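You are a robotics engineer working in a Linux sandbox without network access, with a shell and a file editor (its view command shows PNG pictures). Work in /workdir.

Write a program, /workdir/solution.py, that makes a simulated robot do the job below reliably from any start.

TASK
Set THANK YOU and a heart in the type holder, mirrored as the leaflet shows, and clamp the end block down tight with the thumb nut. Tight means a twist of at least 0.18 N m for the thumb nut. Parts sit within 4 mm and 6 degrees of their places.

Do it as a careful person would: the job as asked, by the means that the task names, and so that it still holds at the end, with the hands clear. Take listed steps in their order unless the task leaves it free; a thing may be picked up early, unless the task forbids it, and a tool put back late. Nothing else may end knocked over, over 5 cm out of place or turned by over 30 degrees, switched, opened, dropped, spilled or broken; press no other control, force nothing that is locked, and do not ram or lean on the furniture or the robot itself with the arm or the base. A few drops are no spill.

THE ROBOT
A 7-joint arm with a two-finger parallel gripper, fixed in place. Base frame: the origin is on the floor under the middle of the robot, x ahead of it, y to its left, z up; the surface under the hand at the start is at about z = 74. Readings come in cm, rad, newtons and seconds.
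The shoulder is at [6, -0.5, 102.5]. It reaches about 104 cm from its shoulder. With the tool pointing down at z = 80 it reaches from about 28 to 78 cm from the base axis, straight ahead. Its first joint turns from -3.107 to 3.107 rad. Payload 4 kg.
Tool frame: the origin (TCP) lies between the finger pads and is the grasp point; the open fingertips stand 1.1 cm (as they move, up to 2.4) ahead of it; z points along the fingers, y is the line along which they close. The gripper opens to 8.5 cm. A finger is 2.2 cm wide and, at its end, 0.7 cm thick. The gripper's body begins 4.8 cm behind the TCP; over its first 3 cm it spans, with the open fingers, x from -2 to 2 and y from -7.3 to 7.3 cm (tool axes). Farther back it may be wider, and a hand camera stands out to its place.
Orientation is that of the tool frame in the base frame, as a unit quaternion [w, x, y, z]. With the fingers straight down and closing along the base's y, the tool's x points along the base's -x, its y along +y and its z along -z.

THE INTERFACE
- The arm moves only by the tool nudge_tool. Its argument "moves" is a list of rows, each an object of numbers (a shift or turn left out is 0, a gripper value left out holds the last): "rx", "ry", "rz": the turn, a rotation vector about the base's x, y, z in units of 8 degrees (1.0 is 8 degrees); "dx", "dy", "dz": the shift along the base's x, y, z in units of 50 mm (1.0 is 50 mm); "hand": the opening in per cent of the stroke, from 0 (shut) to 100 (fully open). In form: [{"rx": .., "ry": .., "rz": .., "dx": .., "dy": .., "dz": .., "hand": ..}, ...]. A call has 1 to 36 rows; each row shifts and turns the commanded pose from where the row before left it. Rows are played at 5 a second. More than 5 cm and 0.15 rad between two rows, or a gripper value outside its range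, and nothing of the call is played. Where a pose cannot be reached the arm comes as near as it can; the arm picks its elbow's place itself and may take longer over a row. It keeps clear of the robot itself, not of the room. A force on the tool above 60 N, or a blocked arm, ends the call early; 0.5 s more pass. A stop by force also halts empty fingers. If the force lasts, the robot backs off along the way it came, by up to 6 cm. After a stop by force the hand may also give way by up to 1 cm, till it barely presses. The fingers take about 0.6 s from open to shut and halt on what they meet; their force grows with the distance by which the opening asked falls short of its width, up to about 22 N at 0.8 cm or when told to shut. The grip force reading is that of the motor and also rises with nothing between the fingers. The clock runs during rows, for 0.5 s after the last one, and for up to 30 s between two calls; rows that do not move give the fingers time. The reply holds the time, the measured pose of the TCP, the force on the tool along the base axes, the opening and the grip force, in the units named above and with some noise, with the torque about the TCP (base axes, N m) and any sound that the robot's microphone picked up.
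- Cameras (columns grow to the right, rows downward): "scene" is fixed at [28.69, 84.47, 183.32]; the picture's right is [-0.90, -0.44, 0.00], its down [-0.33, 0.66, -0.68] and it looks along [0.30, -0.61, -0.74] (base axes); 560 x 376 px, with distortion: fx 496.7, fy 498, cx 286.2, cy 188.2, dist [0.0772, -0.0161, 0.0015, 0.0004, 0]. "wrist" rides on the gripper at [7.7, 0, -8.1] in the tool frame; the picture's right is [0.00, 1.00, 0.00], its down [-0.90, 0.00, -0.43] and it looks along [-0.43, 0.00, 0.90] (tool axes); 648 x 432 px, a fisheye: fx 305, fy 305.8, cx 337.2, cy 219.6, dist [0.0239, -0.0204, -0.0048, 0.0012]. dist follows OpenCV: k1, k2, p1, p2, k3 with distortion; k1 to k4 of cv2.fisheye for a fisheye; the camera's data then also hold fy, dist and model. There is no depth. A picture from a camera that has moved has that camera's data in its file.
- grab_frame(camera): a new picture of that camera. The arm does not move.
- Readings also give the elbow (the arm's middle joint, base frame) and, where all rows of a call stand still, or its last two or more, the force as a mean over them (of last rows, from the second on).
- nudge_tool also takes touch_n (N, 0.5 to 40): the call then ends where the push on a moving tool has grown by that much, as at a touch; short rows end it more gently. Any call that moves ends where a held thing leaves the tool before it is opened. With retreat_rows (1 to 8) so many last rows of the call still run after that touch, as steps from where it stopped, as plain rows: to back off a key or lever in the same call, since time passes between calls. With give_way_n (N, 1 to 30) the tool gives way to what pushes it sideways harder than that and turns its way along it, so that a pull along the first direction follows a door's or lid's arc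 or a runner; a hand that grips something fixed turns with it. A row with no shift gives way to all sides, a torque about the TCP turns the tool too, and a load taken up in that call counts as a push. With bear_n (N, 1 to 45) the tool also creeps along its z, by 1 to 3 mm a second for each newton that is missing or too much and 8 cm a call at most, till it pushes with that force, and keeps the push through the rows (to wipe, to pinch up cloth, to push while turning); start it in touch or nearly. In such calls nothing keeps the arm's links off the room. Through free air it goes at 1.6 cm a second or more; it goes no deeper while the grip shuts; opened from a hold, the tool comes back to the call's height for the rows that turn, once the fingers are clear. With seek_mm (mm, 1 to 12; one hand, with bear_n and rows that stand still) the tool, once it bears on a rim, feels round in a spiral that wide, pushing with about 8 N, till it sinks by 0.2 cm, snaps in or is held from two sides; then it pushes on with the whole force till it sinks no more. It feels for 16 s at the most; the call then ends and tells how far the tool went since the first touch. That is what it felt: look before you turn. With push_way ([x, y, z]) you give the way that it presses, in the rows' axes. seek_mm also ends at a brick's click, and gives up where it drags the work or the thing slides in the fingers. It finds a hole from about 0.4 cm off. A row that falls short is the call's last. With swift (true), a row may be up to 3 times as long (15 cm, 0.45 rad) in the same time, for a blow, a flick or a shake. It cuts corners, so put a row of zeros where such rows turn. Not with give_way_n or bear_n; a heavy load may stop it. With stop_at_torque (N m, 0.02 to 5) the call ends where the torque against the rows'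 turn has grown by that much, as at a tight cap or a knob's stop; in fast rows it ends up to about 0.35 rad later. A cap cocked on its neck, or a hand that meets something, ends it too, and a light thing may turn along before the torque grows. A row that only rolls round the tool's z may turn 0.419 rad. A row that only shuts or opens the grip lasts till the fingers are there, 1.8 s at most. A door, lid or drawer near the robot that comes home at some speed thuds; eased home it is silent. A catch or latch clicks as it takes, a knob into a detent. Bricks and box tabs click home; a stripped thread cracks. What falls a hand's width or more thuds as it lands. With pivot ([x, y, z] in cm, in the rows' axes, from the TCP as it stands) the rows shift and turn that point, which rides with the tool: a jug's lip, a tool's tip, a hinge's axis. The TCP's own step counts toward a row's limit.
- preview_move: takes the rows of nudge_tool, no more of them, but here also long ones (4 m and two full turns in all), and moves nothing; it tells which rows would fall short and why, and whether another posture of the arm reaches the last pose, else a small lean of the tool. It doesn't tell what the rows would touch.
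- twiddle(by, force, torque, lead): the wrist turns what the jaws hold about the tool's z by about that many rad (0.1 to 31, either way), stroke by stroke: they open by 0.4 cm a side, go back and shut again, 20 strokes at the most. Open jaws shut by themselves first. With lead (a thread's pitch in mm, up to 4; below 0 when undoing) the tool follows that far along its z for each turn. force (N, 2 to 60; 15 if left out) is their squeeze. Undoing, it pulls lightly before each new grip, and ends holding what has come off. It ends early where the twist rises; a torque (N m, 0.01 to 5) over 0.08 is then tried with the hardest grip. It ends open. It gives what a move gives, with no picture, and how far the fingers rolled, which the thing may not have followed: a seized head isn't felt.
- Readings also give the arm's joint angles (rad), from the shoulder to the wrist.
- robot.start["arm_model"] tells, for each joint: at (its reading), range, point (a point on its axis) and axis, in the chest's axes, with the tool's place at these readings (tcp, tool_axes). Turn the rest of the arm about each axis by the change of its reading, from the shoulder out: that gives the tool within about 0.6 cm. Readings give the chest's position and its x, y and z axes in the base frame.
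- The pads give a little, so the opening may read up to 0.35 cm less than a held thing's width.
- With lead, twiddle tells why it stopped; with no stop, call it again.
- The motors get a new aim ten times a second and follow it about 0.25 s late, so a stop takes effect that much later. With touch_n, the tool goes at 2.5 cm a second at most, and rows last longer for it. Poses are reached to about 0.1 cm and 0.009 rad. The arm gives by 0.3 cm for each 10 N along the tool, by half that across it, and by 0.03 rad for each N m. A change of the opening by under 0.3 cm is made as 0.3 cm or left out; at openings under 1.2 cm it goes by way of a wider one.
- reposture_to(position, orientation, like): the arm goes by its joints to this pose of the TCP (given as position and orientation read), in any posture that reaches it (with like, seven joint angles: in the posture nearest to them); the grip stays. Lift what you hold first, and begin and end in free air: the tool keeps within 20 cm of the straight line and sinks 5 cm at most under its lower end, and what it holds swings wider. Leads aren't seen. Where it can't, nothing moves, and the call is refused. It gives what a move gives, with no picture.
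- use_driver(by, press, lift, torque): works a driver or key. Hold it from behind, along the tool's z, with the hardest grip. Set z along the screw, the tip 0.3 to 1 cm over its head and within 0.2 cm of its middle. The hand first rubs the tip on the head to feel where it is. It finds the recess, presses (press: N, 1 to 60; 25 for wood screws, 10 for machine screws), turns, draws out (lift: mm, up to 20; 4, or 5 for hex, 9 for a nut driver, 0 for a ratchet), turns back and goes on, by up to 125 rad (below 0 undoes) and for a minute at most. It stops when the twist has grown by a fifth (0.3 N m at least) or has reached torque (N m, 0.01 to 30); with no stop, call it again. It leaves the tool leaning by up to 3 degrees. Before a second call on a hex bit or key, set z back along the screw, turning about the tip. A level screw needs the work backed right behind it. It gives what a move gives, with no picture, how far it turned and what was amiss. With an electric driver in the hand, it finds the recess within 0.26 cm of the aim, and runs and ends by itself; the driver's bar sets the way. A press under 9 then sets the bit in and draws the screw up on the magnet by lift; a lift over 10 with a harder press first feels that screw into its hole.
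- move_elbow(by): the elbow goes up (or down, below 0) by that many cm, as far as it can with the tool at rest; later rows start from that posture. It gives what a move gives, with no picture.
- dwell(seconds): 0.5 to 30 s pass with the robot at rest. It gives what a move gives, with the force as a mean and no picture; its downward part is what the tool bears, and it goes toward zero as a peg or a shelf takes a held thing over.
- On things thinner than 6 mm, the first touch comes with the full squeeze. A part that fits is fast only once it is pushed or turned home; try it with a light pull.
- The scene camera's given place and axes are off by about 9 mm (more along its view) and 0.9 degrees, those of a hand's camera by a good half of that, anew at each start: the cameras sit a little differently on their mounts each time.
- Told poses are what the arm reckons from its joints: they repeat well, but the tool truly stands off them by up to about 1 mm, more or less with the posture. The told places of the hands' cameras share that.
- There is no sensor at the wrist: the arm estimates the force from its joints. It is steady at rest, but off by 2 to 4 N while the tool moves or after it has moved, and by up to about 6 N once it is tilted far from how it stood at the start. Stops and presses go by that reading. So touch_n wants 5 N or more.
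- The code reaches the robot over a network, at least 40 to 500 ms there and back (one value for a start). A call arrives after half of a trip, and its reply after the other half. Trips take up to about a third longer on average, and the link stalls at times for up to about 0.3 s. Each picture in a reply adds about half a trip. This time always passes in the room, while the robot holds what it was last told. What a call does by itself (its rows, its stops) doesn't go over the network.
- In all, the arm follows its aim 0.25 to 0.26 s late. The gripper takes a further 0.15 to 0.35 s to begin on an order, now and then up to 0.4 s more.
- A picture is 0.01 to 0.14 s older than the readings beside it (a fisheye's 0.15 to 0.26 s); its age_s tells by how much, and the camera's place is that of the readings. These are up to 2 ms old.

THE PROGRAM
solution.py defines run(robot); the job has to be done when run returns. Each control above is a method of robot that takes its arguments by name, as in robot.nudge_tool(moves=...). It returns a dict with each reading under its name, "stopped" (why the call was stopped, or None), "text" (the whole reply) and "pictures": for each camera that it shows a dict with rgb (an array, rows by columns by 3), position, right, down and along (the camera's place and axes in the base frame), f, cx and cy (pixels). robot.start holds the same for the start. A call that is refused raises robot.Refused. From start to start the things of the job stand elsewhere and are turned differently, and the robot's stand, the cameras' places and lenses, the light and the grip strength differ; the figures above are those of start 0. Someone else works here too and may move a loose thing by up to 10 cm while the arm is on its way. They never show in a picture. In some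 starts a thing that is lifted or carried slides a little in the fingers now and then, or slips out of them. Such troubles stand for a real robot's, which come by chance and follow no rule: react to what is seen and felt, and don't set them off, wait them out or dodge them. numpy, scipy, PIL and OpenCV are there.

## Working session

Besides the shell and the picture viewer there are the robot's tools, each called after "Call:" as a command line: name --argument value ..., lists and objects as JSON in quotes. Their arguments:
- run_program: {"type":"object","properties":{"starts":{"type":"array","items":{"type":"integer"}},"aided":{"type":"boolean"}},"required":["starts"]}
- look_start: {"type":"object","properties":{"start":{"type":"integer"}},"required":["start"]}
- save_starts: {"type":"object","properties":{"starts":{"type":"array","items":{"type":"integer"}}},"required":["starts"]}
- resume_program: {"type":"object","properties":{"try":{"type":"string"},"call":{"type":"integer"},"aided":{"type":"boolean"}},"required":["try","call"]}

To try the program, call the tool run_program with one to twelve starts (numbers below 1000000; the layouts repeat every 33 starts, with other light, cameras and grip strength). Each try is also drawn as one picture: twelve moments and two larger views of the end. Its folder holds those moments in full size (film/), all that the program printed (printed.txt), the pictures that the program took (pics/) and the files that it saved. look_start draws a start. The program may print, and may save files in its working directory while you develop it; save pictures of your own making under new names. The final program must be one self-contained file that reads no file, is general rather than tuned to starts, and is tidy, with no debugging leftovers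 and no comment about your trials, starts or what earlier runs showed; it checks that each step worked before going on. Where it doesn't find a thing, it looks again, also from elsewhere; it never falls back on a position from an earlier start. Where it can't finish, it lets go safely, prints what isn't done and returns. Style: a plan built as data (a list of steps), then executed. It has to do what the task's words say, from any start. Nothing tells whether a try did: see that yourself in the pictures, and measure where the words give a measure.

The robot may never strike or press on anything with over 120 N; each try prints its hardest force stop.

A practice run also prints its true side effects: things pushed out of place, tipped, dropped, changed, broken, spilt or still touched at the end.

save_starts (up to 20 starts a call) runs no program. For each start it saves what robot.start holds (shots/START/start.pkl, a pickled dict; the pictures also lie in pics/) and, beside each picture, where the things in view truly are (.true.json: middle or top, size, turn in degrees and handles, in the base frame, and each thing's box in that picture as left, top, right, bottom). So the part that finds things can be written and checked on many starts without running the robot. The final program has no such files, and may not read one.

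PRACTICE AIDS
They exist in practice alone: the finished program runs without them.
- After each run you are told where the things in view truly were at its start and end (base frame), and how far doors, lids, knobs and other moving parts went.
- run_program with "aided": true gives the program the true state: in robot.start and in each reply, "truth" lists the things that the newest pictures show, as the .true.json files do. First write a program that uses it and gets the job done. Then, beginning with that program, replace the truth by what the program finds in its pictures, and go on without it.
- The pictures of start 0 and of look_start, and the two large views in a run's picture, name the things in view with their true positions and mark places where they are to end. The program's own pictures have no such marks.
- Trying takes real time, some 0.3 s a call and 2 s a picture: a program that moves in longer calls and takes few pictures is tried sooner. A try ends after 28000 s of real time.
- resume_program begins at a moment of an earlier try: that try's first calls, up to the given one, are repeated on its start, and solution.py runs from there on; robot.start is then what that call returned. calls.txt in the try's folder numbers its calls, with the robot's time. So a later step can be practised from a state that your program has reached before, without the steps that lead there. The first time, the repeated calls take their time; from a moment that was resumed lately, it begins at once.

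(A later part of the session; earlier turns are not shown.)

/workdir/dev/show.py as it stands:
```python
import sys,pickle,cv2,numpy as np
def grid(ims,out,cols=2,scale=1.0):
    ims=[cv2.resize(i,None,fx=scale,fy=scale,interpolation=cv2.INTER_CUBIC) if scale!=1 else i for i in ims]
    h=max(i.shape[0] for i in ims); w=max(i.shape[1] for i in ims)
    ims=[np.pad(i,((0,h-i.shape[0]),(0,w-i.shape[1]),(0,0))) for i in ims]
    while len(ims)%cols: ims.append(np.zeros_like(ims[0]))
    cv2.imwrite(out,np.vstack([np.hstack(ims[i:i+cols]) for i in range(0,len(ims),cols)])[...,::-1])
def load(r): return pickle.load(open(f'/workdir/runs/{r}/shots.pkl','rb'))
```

```bash
cd /workdir && cat src/d_vision.py src/e_arm.py
```

```text
# -------------------------------------------------------------------------------------- vision

def table_tint(rgb):
    """The colour of the table, which fills most of a picture taken from high up."""
    colour = np.median(rgb[20:240:3, 150:520:3].reshape(-1, 3), axis=0)
    return colour / colour.mean()


class View:
    """One picture of the wrist camera, with its colours sorted into classes."""

    def __init__(self, picture, mount, tint, hand):
        self.focal = np.array([picture["f"], picture["fy"]])
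        self.middle, self.lens = np.array([picture["cx"], picture["cy"]]), np.array(picture["dist"])
        axes = np.transpose([picture[key] for key in ("right", "down", "along")])
        self.told = frame(picture["position"], Rotation.from_matrix(axes).as_matrix())
        self.hand = hand
        self.remount(mount)
        self.sort_colours(picture["rgb"] / tint)

    def remount(self, mount):
        """Corrects the camera's told place by a shift and a turn in its own axes."""
        true = self.told @ frame(mount[:3], Rotation.from_rotvec(mount[3:6], degrees=True).as_matrix())
        self.eye, self.axes = true[:3, 3], true[:3, :3]

    def sort_colours(self, rgb):
        rgb = cv2.GaussianBlur(rgb.astype(np.float32), (0, 0), 0.7)
        sample = rgb[10:250:4, 60:600:4].reshape(-1, 3)
        grey = np.ptp(sample, axis=1) < 0.15 * sample.max(1)
        rgb /= np.percentile(sample[grey] if grey.sum() > 100 else sample, 65)
        red, green, blue = np.log(rgb + 0.06).transpose(2, 0, 1)
        light, warm, yellow = rgb.mean(2), red - blue, 2 * green - red - blue
        brass = ramp(yellow, 0.06, 0.26) * ramp(warm, 0.25, 0.5)
        glare = ramp(light, 0.7, 1) * ramp(yellow, 0.02, 0.08) * ramp(warm, 0.04, 0.12)
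        shade = light / cv2.blur(cv2.morphologyEx(light, cv2.MORPH_CLOSE, np.ones((81, 81))), (41, 41)).clip(0.75, 1.1)
        self.classes = np.dstack([brass,
                                  np.maximum(brass * ramp(light, 0.25, 0.45), glare),
                                  ramp(shade, 0.72, 0.48) * ramp(abs(warm), 0.6, 0.35),
                                  ramp(shade, 0.24, 0.12),
                                  ramp(-yellow, 0.4, 0.7) * ramp(warm, 0.4, 0.7),
                                  ramp(warm, 0.18, 0.36) * ramp(abs(yellow + 0.05), 0.35, 0.2)])
        self.light = light
        self.channels = np.dstack([np.sqrt(rgb / 3), 0.15 * brass]).astype(np.float32)
        rows, columns = np.indices(light.shape)
        self.lit = np.hypot(columns - self.middle[0], rows - self.middle[1]) < 1.04 * self.focal[0]
        self.lit[:3], self.lit[-3:], self.lit[:, :3], self.lit[:, -3:] = False, False, False, False

    def project(self, points):
        local = (points - self.eye) @ self.axes
        radius = np.hypot(local[..., 0], local[..., 1]) + 1e-9
        angle = np.minimum(np.arctan2(radius, local[..., 2]), 1.4)
        bent = angle * np.polyval([*self.lens[::-1], 1], angle ** 2)
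        return local[..., :2] * (bent / radius)[..., None] * self.focal + self.middle

    def read(self, image, pixels):
        """An image's values at the nearest pixels."""
        column, row = np.moveaxis(np.rint(pixels).astype(int), -1, 0)
        return image[row.clip(0, image.shape[0] - 1), column.clip(0, image.shape[1] - 1)]

    def sample(self, image, pixels):
        """An image's interpolated values at a two-dimensional array of pixels."""
        return cv2.remap(image.astype(np.float32, copy=False), pixels.astype(np.float32), None, cv2.INTER_LINEAR)

    def uncovered(self, things=()):
        """The pixels that show neither the hand nor one of the things."""
        mask = np.zeros(self.lit.shape, np.uint8)
        for boxes, margin in [(self.hand, 0.3)] + [(thing.boxes(), 0.1) for thing in things]:
            for corners in boxes.grown(margin).corners():
                points = np.concatenate([corners[:, None] * share + corners * (1 - share) for share in (0.25, 0.5)])
                points = points.reshape(-1, 3)
                points = points[unit(points - self.eye) @ self.axes[:, 2] > 0.2]
                if len(points):
                    cv2.fillConvexPoly(mask, cv2.convexHull(np.rint(self.project(points)).astype(np.int32)), 1)
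        return self.lit & (mask == 0)


def find_edges(thing, pose, view, blockers, span):
    """Looks for a thing's visible edges up to span pixels beside where the pose puts them.

    Gives the edges' rows, their normals in the picture, their offsets along these, and their strengths.
    """
    edges, points = thing.edges, apply(pose, thing.edges[:, :3])
    sight = unit(view.eye - points) @ pose[:3, :3]
    first, second = (edges[:, 6:9] * sight).sum(1), (edges[:, 9:12] * sight).sum(1)
    pixels = view.project(points)
    along = view.project(apply(pose, edges[:, :3] + 0.02 * edges[:, 3:6])) - pixels
    seen = np.where(edges[:, 12] == CONTOUR, first * second < 0, np.maximum(first, second) > 0.15)
    seen &= view.read(view.lit, pixels) & (abs((edges[:, 3:6] * sight).sum(1)) < 0.96)
    seen &= Boxes.joined([view.hand, blockers.grown(-0.1)]).first_hit(view.eye, points) > 0.99
    normals = unit(along[seen, ::-1] * [1, -1])
    if not seen.any():
        return edges[seen], normals, np.zeros(0), np.zeros(0)
    steps = np.arange(-span - 1, span + 1.1, 0.5)
    profiles = view.sample(view.channels, pixels[seen, None] + steps[:, None] * normals[:, None])
    slopes = profiles[:, 2:] - profiles[:, :-2]
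    slopes = np.where(edges[seen, 12:] == GLYPH, slopes[..., :3].sum(2).clip(0) / 3 ** 0.5,
                      np.linalg.norm(slopes, axis=2))
    before, here, after = slopes[:, :-2], slopes[:, 1:-1], slopes[:, 2:]
    merit = np.where((here >= before) & (here > after), here, 0) * np.exp(-(steps[2:-2] / span) ** 2)
    best = np.arange(len(merit)), merit.argmax(1)
    between = (before - after)[best] / np.minimum((before - 2 * here + after)[best], -1e-9) / 4
    strength = np.where(merit[best] > 0, ramp(here[best], 0.006, 0.04), 0)
    return edges[seen], normals, steps[2:-2][best[1]] + between.clip(-0.5, 0.5), strength


def fit_edges(thing, start, views, blockers, spread, axes=np.eye(3), spans=(6, 4, 3, 2, 2)):
    """Moves a thing from the start pose till its edges lie on those in the pictures.

    spread tells how far it may be off, along and round the axes. Gives the pose and the share of edges found.
    """
    def moved(change):
        change = change * spread
        spin = Rotation.from_rotvec(axes @ change[3:], degrees=True).as_matrix()
        return frame(start[:3, 3] + axes @ change[:3], spin @ start[:3, :3])

    change, support = np.zeros(6), 0.0
    for span in spans:
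        poses = [moved(change)] + [moved(change + 0.01 * step) for step in np.eye(6)]
        slopes, offsets, strengths = [], [], []
        for view in views:
            edges, normals, offset, strength = find_edges(thing, poses[0], view, blockers, span)
            across = np.array([(view.project(apply(pose, edges[:, :3])) * normals).sum(1) for pose in poses])
            slopes.append((across[1:] - across[0]).T / 0.01)
            offsets.append(offset)
            strengths.append(strength)
        slopes, offsets, strengths = map(np.concatenate, (slopes, offsets, strengths))
        if len(offsets) < 15:
            return start, 0.0
        step = np.zeros(6)
        for _ in range(5):
            weights = 0.4 * strengths / (1 + ((offsets - slopes @ step) / (0.3 * span)) ** 2)
            step = np.linalg.solve(slopes.T * weights @ slopes + np.eye(6), slopes.T @ (weights * offsets) - change)
        change = change + step
        support = np.mean(ramp(strengths, 0, 0.5) * ramp(abs(offsets - slopes @ step), 1.5, 0.7))
    return moved(change), support


class Evidence:
    """What some views show of a part's colours, where neither the hand nor another part explains it."""

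    def __init__(self, part, views, others, scene):
        self.part, self.views, self.scene, self.maps = part, views, scene, []
        self.random = np.random.default_rng(len(views))
        for view in views:
            own = view.classes[..., :DARK].max(2) if part.colour == BRASS else view.classes[..., DARK]
            layers = np.dstack([2 * view.classes[..., :RED] - 1, own, np.ones_like(own)])
            self.maps.append(layers * view.uncovered(others)[..., None])

    def likeness(self, poses):
        """For each pose: 1 if the part's colours fill its outline and end there, down to -1 if they are absent."""
        skin, edges = self.part.skin, self.part.edges[self.part.edges[:, 12] != GLYPH][::3]
        halo = edges[:, :3] + 0.3 * unit(edges[:, 6:9] + edges[:, 9:12])
        turns, centres = poses[:, :3, :3], poses[:, :3, 3]
        points = np.vstack([skin[:, :3], halo]) @ turns.transpose(0, 2, 1) + centres[:, None]
        total, shown = 0, 0
        for view, image in zip(self.views, self.maps):
            sight = np.einsum("pi,pij->pj", unit(view.eye - centres), turns)
            area = (sight @ skin[:, 3:6].T).clip(0) * skin[:, 6]
            area /= area.sum(1, keepdims=True)
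            rim = (sight @ edges[:, 6:9].T) * (sight @ edges[:, 9:12].T) < 0
            values = view.read(image, view.project(points))
            total += (area * values[:, np.arange(len(skin)), skin[:, 7].astype(int)]).sum(1)
            total -= (rim * values[:, len(skin):, -2]).sum(1) / rim.sum(1).clip(1)
            shown += (area * values[:, :len(skin), -1]).sum(1)
        return total / np.maximum(shown, 0.6 * len(self.views))

    def spots(self, grid, step, count):
        """The points of a level grid where the views agree best on a patch of the part's size and colour."""
        votes = sum(view.read(image[..., -2:], view.project(grid)) for view, image in zip(self.views, self.maps))
        agreed = (votes[..., 0] / np.maximum(votes[..., 1], min(2, len(self.views)))).astype(np.float32) ** 2
        blob = cv2.GaussianBlur(agreed, (0, 0), 0.6 / step) - 1.5 * cv2.GaussianBlur(agreed, (0, 0), 3 / step)
        peaks = np.argwhere((blob == cv2.dilate(blob, np.ones((round(3 / step),) * 2))) & (blob > 0.05))
        return [grid[tuple(peak)] for peak in sorted(peaks, key=lambda peak: -blob[tuple(peak)])[:count]]

    def climb(self, poses, scales, keep, settle, level):
        """Improves the best poses by random trials of shrinking size; gives the best ones first."""
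        poses = settle(poses, level)
        poses = poses[np.argsort(-self.likeness(poses))[:keep]]
        for scale in scales:
            trials = np.repeat(poses[:, None], 16, 1)
            spins = self.random.normal(0, 0.6 * scale, (len(poses) * 15, 3)) * (UP if level else 1)
            trials[:, 1:, :3, :3] = Rotation.from_rotvec(spins).as_matrix().reshape(-1, 15, 3, 3) @ poses[:, None, :3, :3]
            trials[:, 1:, :3, 3] += self.random.normal(0, scale, (len(poses), 15, 3))
            trials = settle(trials.reshape(-1, 4, 4), level)
            poses = trials[self.likeness(trials).reshape(-1, 16).argmax(1) + 16 * np.arange(len(poses))]
        return poses[np.argsort(-self.likeness(poses))]

    def best_pose(self, spot):
        """The part's pose near a spot, flat on any of its faces or leaning, and a score up to 2 for it."""
        ground = self.scene.grown([-0.15, -0.15, 0]).heights(plane_grid(frame(spot), 6, 6, 0.1))

        def settle(poses, level):
            points = self.part.edges[::3, :3] @ poses[:, :3, :3].transpose(0, 2, 1) + poses[:, None, :3, 3]
            column, row = np.rint(60 + (points - spot)[..., :2] * [10, -10]).astype(int).clip(0, 120).transpose(2, 0, 1)
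            rise = (ground[row, column] - points[..., 2]).max(1)
            poses[:, 2, 3] += rise if level else (rise - 0.1).clip(0)
            return poses

        def scatter(attitudes):
            poses = np.tile(np.eye(4), (len(attitudes), 1, 1))
            poses[:, :3, :3] = turn("z", self.random.uniform(0, 360, (len(poses), 1))) @ attitudes
            poses[:, :3, 3] = spot + self.random.normal(0, 0.6, (len(poses), 3))
            return poses

        def refit(pose, spread, bonus):
            pose, support = fit_edges(self.part, pose, self.views, self.scene, spread, spans=(5, 3, 2, 2))
            return self.likeness(pose[None])[0] + support + bonus, pose

        results = []
        for face in turn("xy", [(0, 0), (90, 0), (-90, 0), (0, 90), (0, -90), (180, 0)]):
            best = self.climb(scatter(np.tile(face, (400, 1, 1))), (0.3, 0.2, 0.12), 6, settle, True)[0]
            for spin in (0, 90, 180, 270):
                start = frame(best[:3, 3], turn("z", spin) @ best[:3, :3])
                start = self.climb(start[None], (0.15, 0.1, 0.06), 1, settle, True)[0]
                results.append(refit(start, [0.3, 0.3, 0, 0, 0, 10], 0.08))
        poses = self.climb(scatter(Rotation.random(1500, self.random).as_matrix()), (0.3, 0.3, 0.2, 0.2, 0.12), 24,
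                           settle, False)
        poses = np.array([pose @ frame(axes=quarter) for pose in poses[:3] for quarter in QUARTER_TURNS])
        for pose in self.climb(poses, (0.15, 0.1, 0.1, 0.06, 0.06), 24, settle, False)[:8]:
            results.append(refit(pose, [0.3, 0.3, 0.3, 10, 10, 10], 0))
        return max(results, key=lambda result: result[0])


def read_type(view, top):
    """Reads the glyphs that stand upright in the frame top, at its height: name -> (middle, score)."""
    step = 0.06
    grid = plane_grid(top, 15, 9, step)
    pixels = view.project(grid)
    picture = view.sample(view.light, pixels)
    free = view.read(view.uncovered(), pixels) & (unit(view.eye - grid)[..., 2] > 0.65)
    golden = cv2.blur(view.sample(view.classes[..., GOLD], pixels), (25, 25)) > 0.08
    usable, maps = cv2.erode((free * 1).astype(np.uint8), np.ones((33, 33))) & golden, {}
    for name in GLYPHS:
        face = plane_grid(frame(), step * (WIDTHS[name] / 2 // step), 18 * step, step)
        template = cv2.GaussianBlur(ramp(glyph_depth(name, face), -0.03, 0.03).astype(np.float32), (0, 0), 1.0)
        margins = [(length // 2,) * 2 for length in template.shape]
        maps[name] = np.pad(cv2.matchTemplate(picture, template, cv2.TM_CCOEFF_NORMED), margins) * usable
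    found = {}
    while maps:
        name = max(maps, key=lambda key: maps[key].max())
        scores = maps.pop(name)
        if scores.max() < 0.75:
            break
        found[name] = grid[np.unravel_index(scores.argmax(), scores.shape)], scores.max()
        taken = np.linalg.norm(grid - found[name][0], axis=2) < 1.6
        for other in maps.values():
            other[taken] = 0
    return found


def patches(views, colour, grid, step, size):
    """Level rectangles of one colour that the views agree on, the nearest to the size first, as frames."""
    votes = np.zeros(grid.shape[:2] + (2,))
    for view in views:
        free = view.uncovered()
        votes += view.read(np.dstack([view.classes[..., colour] * free, free]), view.project(grid))
    mask = (votes[..., 0] > 0.5 * np.maximum(votes[..., 1], 1)).astype(np.uint8)
    mask = cv2.morphologyEx(mask, cv2.MORPH_CLOSE, np.ones((1 + 2 * round(min(size) / 8 / step),) * 2))
    found = []
    for contour in cv2.findContours(mask, cv2.RETR_EXTERNAL, cv2.CHAIN_APPROX_NONE)[0]:
        points = grid[contour[:, 0, 1], contour[:, 0, 0]]
        middle, sides, yaw = cv2.minAreaRect(points[:, :2].astype(np.float32))
        if (sides[0] > sides[1]) != (size[0] > size[1]):
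            sides, yaw = sides[::-1], yaw + 90
        misfit = abs(np.log((np.array(sides) + step) / size)).sum()
        if misfit < 1.0:
            found.append((misfit, frame([*middle, points[0, 2]], turn("z", yaw))))
    return [pose for _, pose in sorted(found, key=lambda entry: entry[0])]


def channel_yaw(views, stop):
    """The holder's yaw: the way from the red stop in which the views show the sharpest parallel lines."""
    strip = plane_grid(frame([-11, 0, 0]), 8, 3.6, 0.1)[:, ::4]

    def sharpness(yaw):
        grid, total = apply(frame(stop, turn("z", yaw)), strip), 0
        for view, mask in zip(views, masks):
            pixels = view.project(grid)
            free = view.read(mask, pixels)
            steps = np.diff(view.sample(view.light, pixels), axis=0).clip(-0.04, 0.04) * (free[1:] & free[:-1])
            total += abs(steps.sum(1)).sum()
        return total

    masks = [view.uncovered() for view in views]
    rough = max(np.arange(0, 360, 1.0), key=sharpness)
    return max(rough + np.arange(-1, 1.01, 0.1), key=sharpness)


def adjust_mount(sightings, mount, height):
    """The camera's mount, and the height of the glyphs, that best explain (view, name, pixel) sightings.

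    The sightings also carry a first guess of each glyph's place. Gives the places too, and the misfit in pixels.
    """
    places = {name: place[:2] for _, name, _, place in sightings}
    names, views = list(places), list(dict.fromkeys(view for view, *_ in sightings))
    groups = [(view, [names.index(s[1]) for s in sightings if s[0] is view],
               np.array([s[2] for s in sightings if s[0] is view])) for view in views]

    def misfit(values):
        points = np.c_[values[7:].reshape(-1, 2), np.full(len(names), values[6])]
        errors = []
        for view, indices, pixels in groups:
            view.remount(values)
            errors.append((view.project(points[indices]) - pixels).ravel())
        return np.concatenate(errors + [0.3 * values[:6], [values[6] - height]])

    result = least_squares(misfit, np.r_[mount, height, np.ravel(list(places.values()))], loss="soft_l1", f_scale=0.5)
    error = np.median(abs(misfit(result.x)))
    return result.x[:6], result.x[6], dict(zip(names, result.x[7:].reshape(-1, 2))), error


# ----------------------------------------------------------------------------------------- arm

class Arm:
    """Moves the hand through hand poses, and keeps the pose that it was last told."""

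    def __init__(self, robot):
        self.robot, self.reading = robot, robot.start
        self.pose = hand_pose(self.frame)
        self.gripped = None     # the width of what it holds

    @property
    def frame(self):
        axes = Rotation.from_quat(np.roll(self.reading["orientation"], -1)).as_matrix()
        return frame(self.reading["position"] + TCP_TO_TIP * axes[:, 2], axes)

    @property
    def opening(self):
        return self.reading["width"]

    def rows(self, path, step, spin):
        """Rows of at most step cm and spin degrees through the hand poses of a path."""
        poses = [self.pose]
        for pose in path:
            change = pose - poses[-1]
            count = max(1, int(np.ceil(max(np.linalg.norm(change[:3]) / step, abs(change[3:]).sum() / spin))))
            poses.extend(np.linspace(poses[-1], pose, count + 1)[1:])
        tools = [hand_frame(pose) @ frame(-TCP_TO_TIP * UP) for pose in poses]
        rows = []
        for before, after in zip(tools, tools[1:]):
            turned = Rotation.from_matrix(after[:3, :3] @ before[:3, :3].T).as_rotvec(degrees=True)
            values = np.r_[(after - before)[:3, 3] / 5, turned / 8]
            rows.append(dict(zip(("dx", "dy", "dz", "rx", "ry", "rz"), values.tolist())))
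        return rows

    def play(self, rows, **options):
        """Plays rows till one is stopped; says whether all were played. Notices a lost part."""
        for first in range(0, len(rows), 36):
            self.reading = self.robot.nudge_tool(moves=rows[first:first + 36], **options)
            if self.reading["stopped"]:
                self.pose = hand_pose(self.frame)
                break
        if self.gripped and self.opening < self.gripped - 0.4:
            self.gripped = None
            raise Missed("it left the fingers")
        return not self.reading["stopped"]

    def feel(self, path, step, spin=8.0, rest=0, **options):
        """Follows a path that may end early, as at a touch; says whether it went all the way."""
        rows = self.rows(path, step, spin) + [{"dx": 0.0}] * rest
        self.pose = np.array(path[-1], float)
        return self.play(rows, **options)

    def move(self, path, step=3.5, **options):
        if not self.feel(path, step, **options):
            raise Missed(self.reading["stopped"])

    def move_exactly(self, pose, step):
        """Goes to a pose and makes up for what the arm misses it by. Gives the pose told in the end."""
        self.move([pose], step, rest=1)
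        miss = self.frame[:2, 3] - pose[:2]
        if np.linalg.norm(miss) > 0.03:
            self.move([pose - np.r_[miss.clip(-0.15, 0.15), 0, 0, 0, 0]], step)
        return self.pose

    def can_follow(self, path):
        rows = self.rows(path, 25, 25)
        try:
            return "would fall short" not in self.robot.preview_move(moves=rows[:36])["text"]
        except self.robot.Refused:
            return False

    def open(self, width):
        self.gripped = None
        if abs(self.opening - width) > 0.25:
            self.play([{"hand": min(100.0, 100 * width / STROKE)}])

    def grip(self, width):
        """Shuts the fingers; says whether they met something of that width."""
        self.play([{"hand": 0.0}])
        if abs(self.opening - width) < 0.35:
            self.gripped = self.opening
        return self.gripped is not None

    def go_home(self):
        """Takes the posture that all the work starts from: elbow up, hand down, last joint mid-range."""
        home = np.array([54, 8, TABLE_GUESS + 22, -90, 0, 0], float)
        tool = hand_frame(home) @ frame(-TCP_TO_TIP * UP)
        try:
            self.reading = self.robot.reposture_to(
                position=tool[:3, 3].tolist(), like=[0.1, 0.6, 0, 1.3, 0, 1.3, 1.57],
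                orientation=np.roll(Rotation.from_matrix(tool[:3, :3]).as_quat(), 1).tolist())
            self.pose = hand_pose(self.frame)
        except self.robot.Refused:
            self.move([np.r_[self.pose[:2], home[2], self.pose[3:]], home])

    def twist(self, count):
        """The mean of some readings of the torque about the vertical, which scatter a lot."""
        torques = [self.reading["wrist_torque"][2]]
        while len(torques) < count:
            self.play([{"dx": 0.0}])
            torques.append(self.reading["wrist_torque"][2])
        return np.mean(torques)
```

```bash
cd /workdir && cat src/f_plan.py dev/tail.py dev/lib.py; cat /tmp/t4.py
```

```text
# -------------------------------------------------------------------------------- grasp planning

TILTS = np.arange(-30, 61, 7.5)
OFFSETS = np.array([(along, 0, deep) for along in np.arange(-1.0, 1.01, 0.1) for deep in np.arange(-0.5, 1.11, 0.1)])
FINGER_PLAY = 1.2       # how much wider than a part the fingers open


@dataclass
class Transfer:
    """One way to move a part: how it sits in the hand, and the pose it is to be put down in."""
    hold: np.ndarray
    width: float
    target: np.ndarray
    into_holder: bool


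def grip_lines(part):
    """The directions that the fingers can close along, each with the part's width there and a cost."""
    axes = part.pose[:3, :3]
    if part.name != NUT:
        lines = [(sign * axes[:, i], 2 * part.solid.halves[0, i], 3.0 * (i == 2)) for i in range(3) for sign in (1, -1)]
    elif abs(axes[2, 2]) > 0.99:
        lines = [(axes @ (x, y, 0), 2 * NUT_RADIUS, 0) for x, y in oval(1, 1, count=12)]
    else:
        lines = [(sign * unit(np.cross(axes[:, 2], UP)), 2 * NUT_RADIUS, 0) for sign in (1, -1)]
    return [line for line in lines if abs(line[0][2]) < 0.75]


def pad_cover(part, hand):
    """For each offset of the fingertips from the part's middle: the share of the part between the pads."""
    shares = np.linspace(-0.9, 0.9, 7)
    points = np.array(list(itertools.product(shares, repeat=3))) * part.size / 2
    if part.name == NUT:
        points = np.linspace(-0.5, 0.5, 25)[:, None] * NUT_HEIGHT * UP
    x, _, z = (points @ part.pose[:3, :3].T @ hand[:3, :3]).T
    return (ramp(abs(x - OFFSETS[:, :1]), 1.2, 0.9) * ramp(z - OFFSETS[:, 2:], 0.15, -0.15)).mean(1)


def resting(part, axes, spot):
    """The part's pose with these axes, standing on a spot."""
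    return frame(spot - UP * part.solid.at(frame(axes=axes)).corners()[..., 2].min(), axes)


def ways_to_put(part, hold, goal, spot):
    """(cost, part's pose, into the holder) for a part that sits so in the hand.

    It can go straight to its goal, or onto a free spot of the table, as upright as may be, for a new grip.
    """
    for symmetry in part.symmetries:
        target = goal @ frame(axes=symmetry)
        hand = target[:3, :3] @ hold[:3, :3].T
        if abs(hand[2, 1]) < 0.05 and hand[2, 2] < -0.7:
            yield 0.6 * (1 + hand[:, 0] @ goal[:3, 0]), target, True
    outward = unit((spot - SHOULDER) * [1, 1, 0])
    for up in np.vstack([np.eye(3), -np.eye(3)]):
        x, y, z = hold[:3, :3] @ up
        flips = 1 - (up[2] if part.name in GLYPHS else abs(up[2]))
        if abs(y) > 0.05 or (part.name == NUT and flips) or not TILTS[0] - 4 < heading((-z, x)) < TILTS[-1] + 4:
            continue
        for turned in range(60, 301, 30):
            axes = turn("ZY", [heading(outward) - turned, heading((-z, x))]) @ DOWN @ hold[:3, :3]
            yield 6 + 6 * flips + 2 * max(0, axes[:, 2] @ outward), resting(part, axes, spot), False


def transfers(part, goal, spot, scene, overhang):
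    """Yields the ways to move a part toward its goal, the best first."""
    def fit_fingers(hands, width):
        sweep = hand_boxes(width + FINGER_PLAY, width - 0.3)
        room = np.min([sweep.at(hand).clearance(scene, OFFSETS @ hand[:3, :3].T) for hand in hands], axis=0)
        cover = pad_cover(part, hands[0])
        costs = 3 * (1 - cover) + 0.5 * abs(OFFSETS[:, 0]) + 20 * (0.3 - cover).clip(0) + 40 * (0.15 - room).clip(0)
        return costs.min(), frame(OFFSETS[costs.argmin()])

    queue, order = [], itertools.count()
    for line, width, line_cost in grip_lines(part):
        for tilt in TILTS:
            angles = heading(line) - 90, np.degrees(np.arcsin(line[2])), tilt
            pick = hand_frame(np.r_[part.boxes().centres[0], angles])
            if not within_reach(hand_pose(pick)):
                continue
            hold = np.linalg.inv(pick) @ part.pose
            pick_cost = line_cost + 0.03 * (abs(tilt) + abs(angles[1])) + overhang(pick)
            for cost, target, into_holder in ways_to_put(part, hold, goal, spot):
                poses = hand_pose(pick), hand_pose(target @ np.linalg.inv(hold))
                if within_reach(poses[1]):
                    cost += pick_cost + 0.03 * abs(poses[1][5]) + 0.004 * abs(poses[1][3] - poses[0][3])
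                    heapq.heappush(queue, (cost, next(order), False, Transfer(hold, width, target, into_holder)))
    while queue and queue[0][0] < 40:
        cost, _, fitted, transfer = heapq.heappop(queue)
        if fitted:
            yield transfer
            continue
        hands = [pose @ np.linalg.inv(transfer.hold) for pose in (part.pose, transfer.target)]
        extra, offset = fit_fingers(hands, transfer.width)
        transfer.hold = np.linalg.inv(offset) @ transfer.hold
        heapq.heappush(queue, (cost + extra + overhang(hands[1]), next(order), True, transfer))




# ---- development wrapper (not part of the final program)
import pickle as _pk, time as _tm, traceback as _tb
_LOG=open('log.txt','w'); _SH=[]; _ST={'truth':{},'tag':'','job':None}
np.set_printoptions(suppress=True,linewidth=200,precision=2)
def _log(*a): print('[%.0f]'%_ST['job'].arm.reading['time'],*a,file=_LOG,flush=True)
def _short(n):
    if n.startswith('letter'): return n.split()[1].upper()
    return {'heart type block':'heart','blank space block':'space'}.get(n,n)
def _tr(n):
    t=_ST['truth'].get(n); return '' if not t else f"TRUE {t['centre']} y{t.get('yaw')} t{t.get('tilt')}"
def _ps(T): return 'None' if T is None else f"{T[:3,3].round(2)} y{heading(T[:,0]):.1f} up{T[2,:3].round(2)}"
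class _Rob:
    def __init__(s,r): s._r=r; s.start=r.start; s.Refused=r.Refused; s.n=0
    def __getattr__(s,k):
        f=getattr(s._r,k)
        def g(**kw):
            s.n+=1; r=f(**kw)
            for t in r.get('truth') or []: _ST['truth'][_short(t['name'])]=t
            if k=='grab_frame':
                j=_ST['job']; d=dict(r['pictures']['wrist']); d['jpg']=cv2.imencode('.png',d.pop('rgb'))[1]
                d.update(tag=_ST['tag'],call=s.n,truth=r.get('truth'),reading={a:b for a,b in j.arm.reading.items() if a not in('pictures','text','truth','arm_model')},
                   mount=j.mount,tint=j.tint,table=j.table,poses={t.name:t.pose for t in (j.holder,j.case,*j.parts.values())},carried=j.carried and (j.carried[0].name,j.carried[1]))
                _SH.append(d)
            elif k=='preview_move':
                if 'would fall short' in r['text'] or not _ST.get('pv'): _log('preview',r['text'][:200].replace('\n',' | ')); _ST['pv']=1
            else:
                snd=[l[:80] for l in r['text'].split('\n') if 'sound' in l or 'heard' in l or 'microphone' in l]
                if r['stopped'] or snd: _log('  call',s.n,'STOP',(r['stopped'] or '')[:90],r['position'],r['wrist_force'],snd)
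            return r
        return g
def _wrap(cls,name,before=None,after=None):
    f=getattr(cls,name)
    def g(self,*a,**k):
        old=_ST['tag']
        if before: before(self,*a)
        try: r=f(self,*a,**k)
        except (Missed,Failed) as e:
            if not getattr(e,'told',0): _log('RAISE',type(e).__name__,e,'in',name); e.told=1
            raise
        finally: _ST['tag']=old
        if after: after(self,r,*a)
        return r
    setattr(cls,name,g)
def _tag(t):
    def b(self,*a): _ST['tag']=t+' '+(getattr(a[0],'name',str(a[0])) if a and not isinstance(a[0],np.ndarray) else '')
    return b
_fe=fit_edges
def fit_edges(*a,**k):
    r=_fe(*a,**k); _ST['sup']=r[1]; _ST['fit']=r[0]; return r
_lk=Evidence.likeness
def _lk2(self,p):
    r=_lk(self,p); _ST['lk']=r[0]; return r
Evidence.likeness=_lk2
def _b_place(self,n): _ST['tag']='place '+n; _log('PLACE',n,'call',self.arm.robot.n,'shot',len(_SH),'cpu',round(_tm.process_time()))
_wrap(Job,'place',_b_place)
_wrap(Job,'survey_case',_tag('sweep'))
_wrap(Job,'calibrate',_tag('calib'),lambda s,r,*a:_log('calib',r,s.mount,round(s.table,3),'case',_ps(s.case.pose),_tr('type case'),'missing',[n for n in WIDTHS if s.parts[n].pose is None]))
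_wrap(Job,'survey_holder',_tag('holder'),lambda s,r:_log('holder',apply(s.holder.pose,[-10.3,0,0]),round(heading(s.holder.pose[:,0]),2),_tr('type holder')))
_wrap(Job,'track',None,lambda s,r,p,v:(not r or not _ST['tag'].startswith('calib')) and _log('  track',p.name,r,'sup %.2f lk %.2f'%(_ST['sup'],_ST.get('lk',0)),_ps(_ST['fit']),_tr(p.name)))
_wrap(Evidence,'best_pose',None,lambda s,r,sp:_log('    cand',s.part.name,np.round(sp,1),'%.2f'%r[0],_ps(r[1])))
_wrap(Job,'spot',None,lambda s,r,p,*a:_log('  spot',p.name,r,_ps(p.pose),_tr(p.name)))
_wrap(Job,'search',lambda s,p,pl:(_tag('search')(s,p),_log('SEARCH',p.name,pl,'call',s.arm.robot.n,'shot',len(_SH))))
_wrap(Job,'choose',None,lambda s,r,p,m:_log('  choose',hand_pose(p.pose@np.linalg.inv(r.hold)),'->',hand_pose(r.target@np.linalg.inv(r.hold)),r.into_holder,'w',r.width,'hold',r.hold[:3,3]))
_wrap(Job,'pick',_tag('pick')); _wrap(Job,'put',_tag('put')); _wrap(Job,'check',_tag('check')); _wrap(Job,'tighten',lambda s:_log('TIGHTEN call',s.arm.robot.n,s.nut_poses()[0](0),s.nut_poses()[1]))
_wrap(Job,'check_hold',lambda s,*a:_ST.update(h=s.carried[1]),lambda s,r,*a:_log('  hold',s.carried[1][:3,3],'d',s.carried[1][:3,3]-_ST['h'][:3,3],'ang %.1f'%angle_between(s.carried[1],_ST['h']),'est',(s.arm.frame@s.carried[1])[:3,3],_tr(s.carried[0].name)))
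_wrap(Job,'refit_holder',None,lambda s,r,*a:_log('  holder',apply(s.holder.pose,[-10.3,0,0]),'%.2f'%_ST['sup']))
_wrap(Job,'release',lambda s,pose,w:_log('  release z err %.2f'%((s.arm.frame@s.carried[1])[2,3]-pose[2,3]),s.arm.reading['wrist_force'],_tr(s.carried[0].name)))
_wrap(Job,'let_go',lambda s:_log('LET_GO',s.arm.pose,s.arm.opening))
_wrap(Arm,'twist',None,lambda s,r,n:_log('  twist',n,'%.2f'%r,'yaw %.0f z %.2f'%(s.pose[3],s.frame[2,3]),s.opening,s.reading['wrist_force'],_tr(NUT)))
_ji=Job.__init__
def _ji2(self,r): _ji(self,r); _ST['job']=self
Job.__init__=_ji2
_run=run
def run(robot):
    try: _run(_Rob(robot))
    except Exception: _log(_tb.format_exc()); print(_tb.format_exc()[-600:])
    finally:
        _log('END cpu',round(_tm.process_time()),{n:(t['centre'],t.get('yaw'),t.get('tilt')) for n,t in _ST['truth'].items()})
        _pk.dump(_SH,open('shots.pkl','wb'))
import sys,glob,json,pickle; sys.path.insert(0,'/workdir/dev')
from show import grid,load
exec(''.join(open(f).read() for f in sorted(glob.glob('/workdir/src/[a-y]_*.py'))))
def qm(q): return Rotation.from_quat([q[1],q[2],q[3],q[0]]).as_matrix()
def mkview(p,mount,tint):
    r=p['reading']; R=qm(r['orientation']); H=frame(np.array(r['position'])+2.4*R[:,2],R)
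    v=View(p,mount,tint,gripper_boxes(r['width']).at(H)); v.rgb=p['rgb']; v.H=H; return v
def short(n):
    if n.startswith('letter'): return n.split()[1].upper()
    return {'heart type block':'heart','blank space block':'space'}.get(n,n)
def truth(st):
    T={}
    for f in ('wrist','scene'): T.update({short(t['name']):t for t in json.load(open(f'/workdir/shots/{st}/pics/000_{f}.true.json'))['things']})
    h=pickle.load(open('/workdir/dev/holders.pkl','rb')); T.setdefault('type holder',{'centre':h.get(st%33)})
    return T
NONE=Boxes.spanning(((0,1),(0,1),(0,1)))
def draw(v,items,scale=2,crop=None,blockers=NONE):
    im=cv2.resize(v.rgb,None,fx=scale,fy=scale,interpolation=cv2.INTER_CUBIC)
    for th,pose,col in items:
        e,n,o,s=find_edges(th,pose,v,blockers,2)
        for uv in v.project(apply(pose,e[:,:3])): cv2.circle(im,tuple(np.rint(((uv+0.5)*scale-0.5)*8).astype(int)),6,col,-1,cv2.LINE_AA,3)
    if crop is not None:
        c=np.rint(v.project(crop[0])*scale).astype(int); h=crop[1]*scale; im=np.pad(im,((h,h),(h,h),(0,0)))[max(c[1],0):max(c[1],0)+2*h,max(c[0],0):max(c[0],0)+2*h]
    return im
exec(open('/workdir/dev/lib.py').read())
import time
np.set_printoptions(suppress=True,precision=2,linewidth=200)
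class R:
    start={'position':[50,0,100],'orientation':[0,0.707,0.707,0],'width':8.5}
for st in (3,17):
    T=truth(st); J=Job(R()); h=T['type holder']['centre']; J.holder.pose=frame([h[0],h[1]-10.3,74],turn('z',-90)); c=T['type case']; J.case.pose=frame([*c['centre'][:2],74],turn('z',c['yaw']))
    for n,p in J.parts.items():
        if n in T: p.pose=resting(p,turn('z',T[n]['yaw']),np.array([*T[n]['centre'][:2],74.5 if n in WIDTHS else 74]))
    for n in LINE+[END,NUT]:
        p=J.parts[n]
        if p.pose is None: p.pose=J.goal(p); continue
        for k in range(3):
            t0=time.time(); r=next(transfers(p,J.goal(p),J.free_spot(p),J.scene(p,0.2),J.overhang))
            print(n,hand_pose(p.pose@np.linalg.inv(r.hold)),hand_pose(r.target@np.linalg.inv(r.hold)),r.into_holder,r.width,r.hold[:3,3],round(time.time()-t0,1)); p.pose=r.target
            if r.into_holder: break
    print(J.nut_poses()[0](0),J.nut_poses()[1])
```

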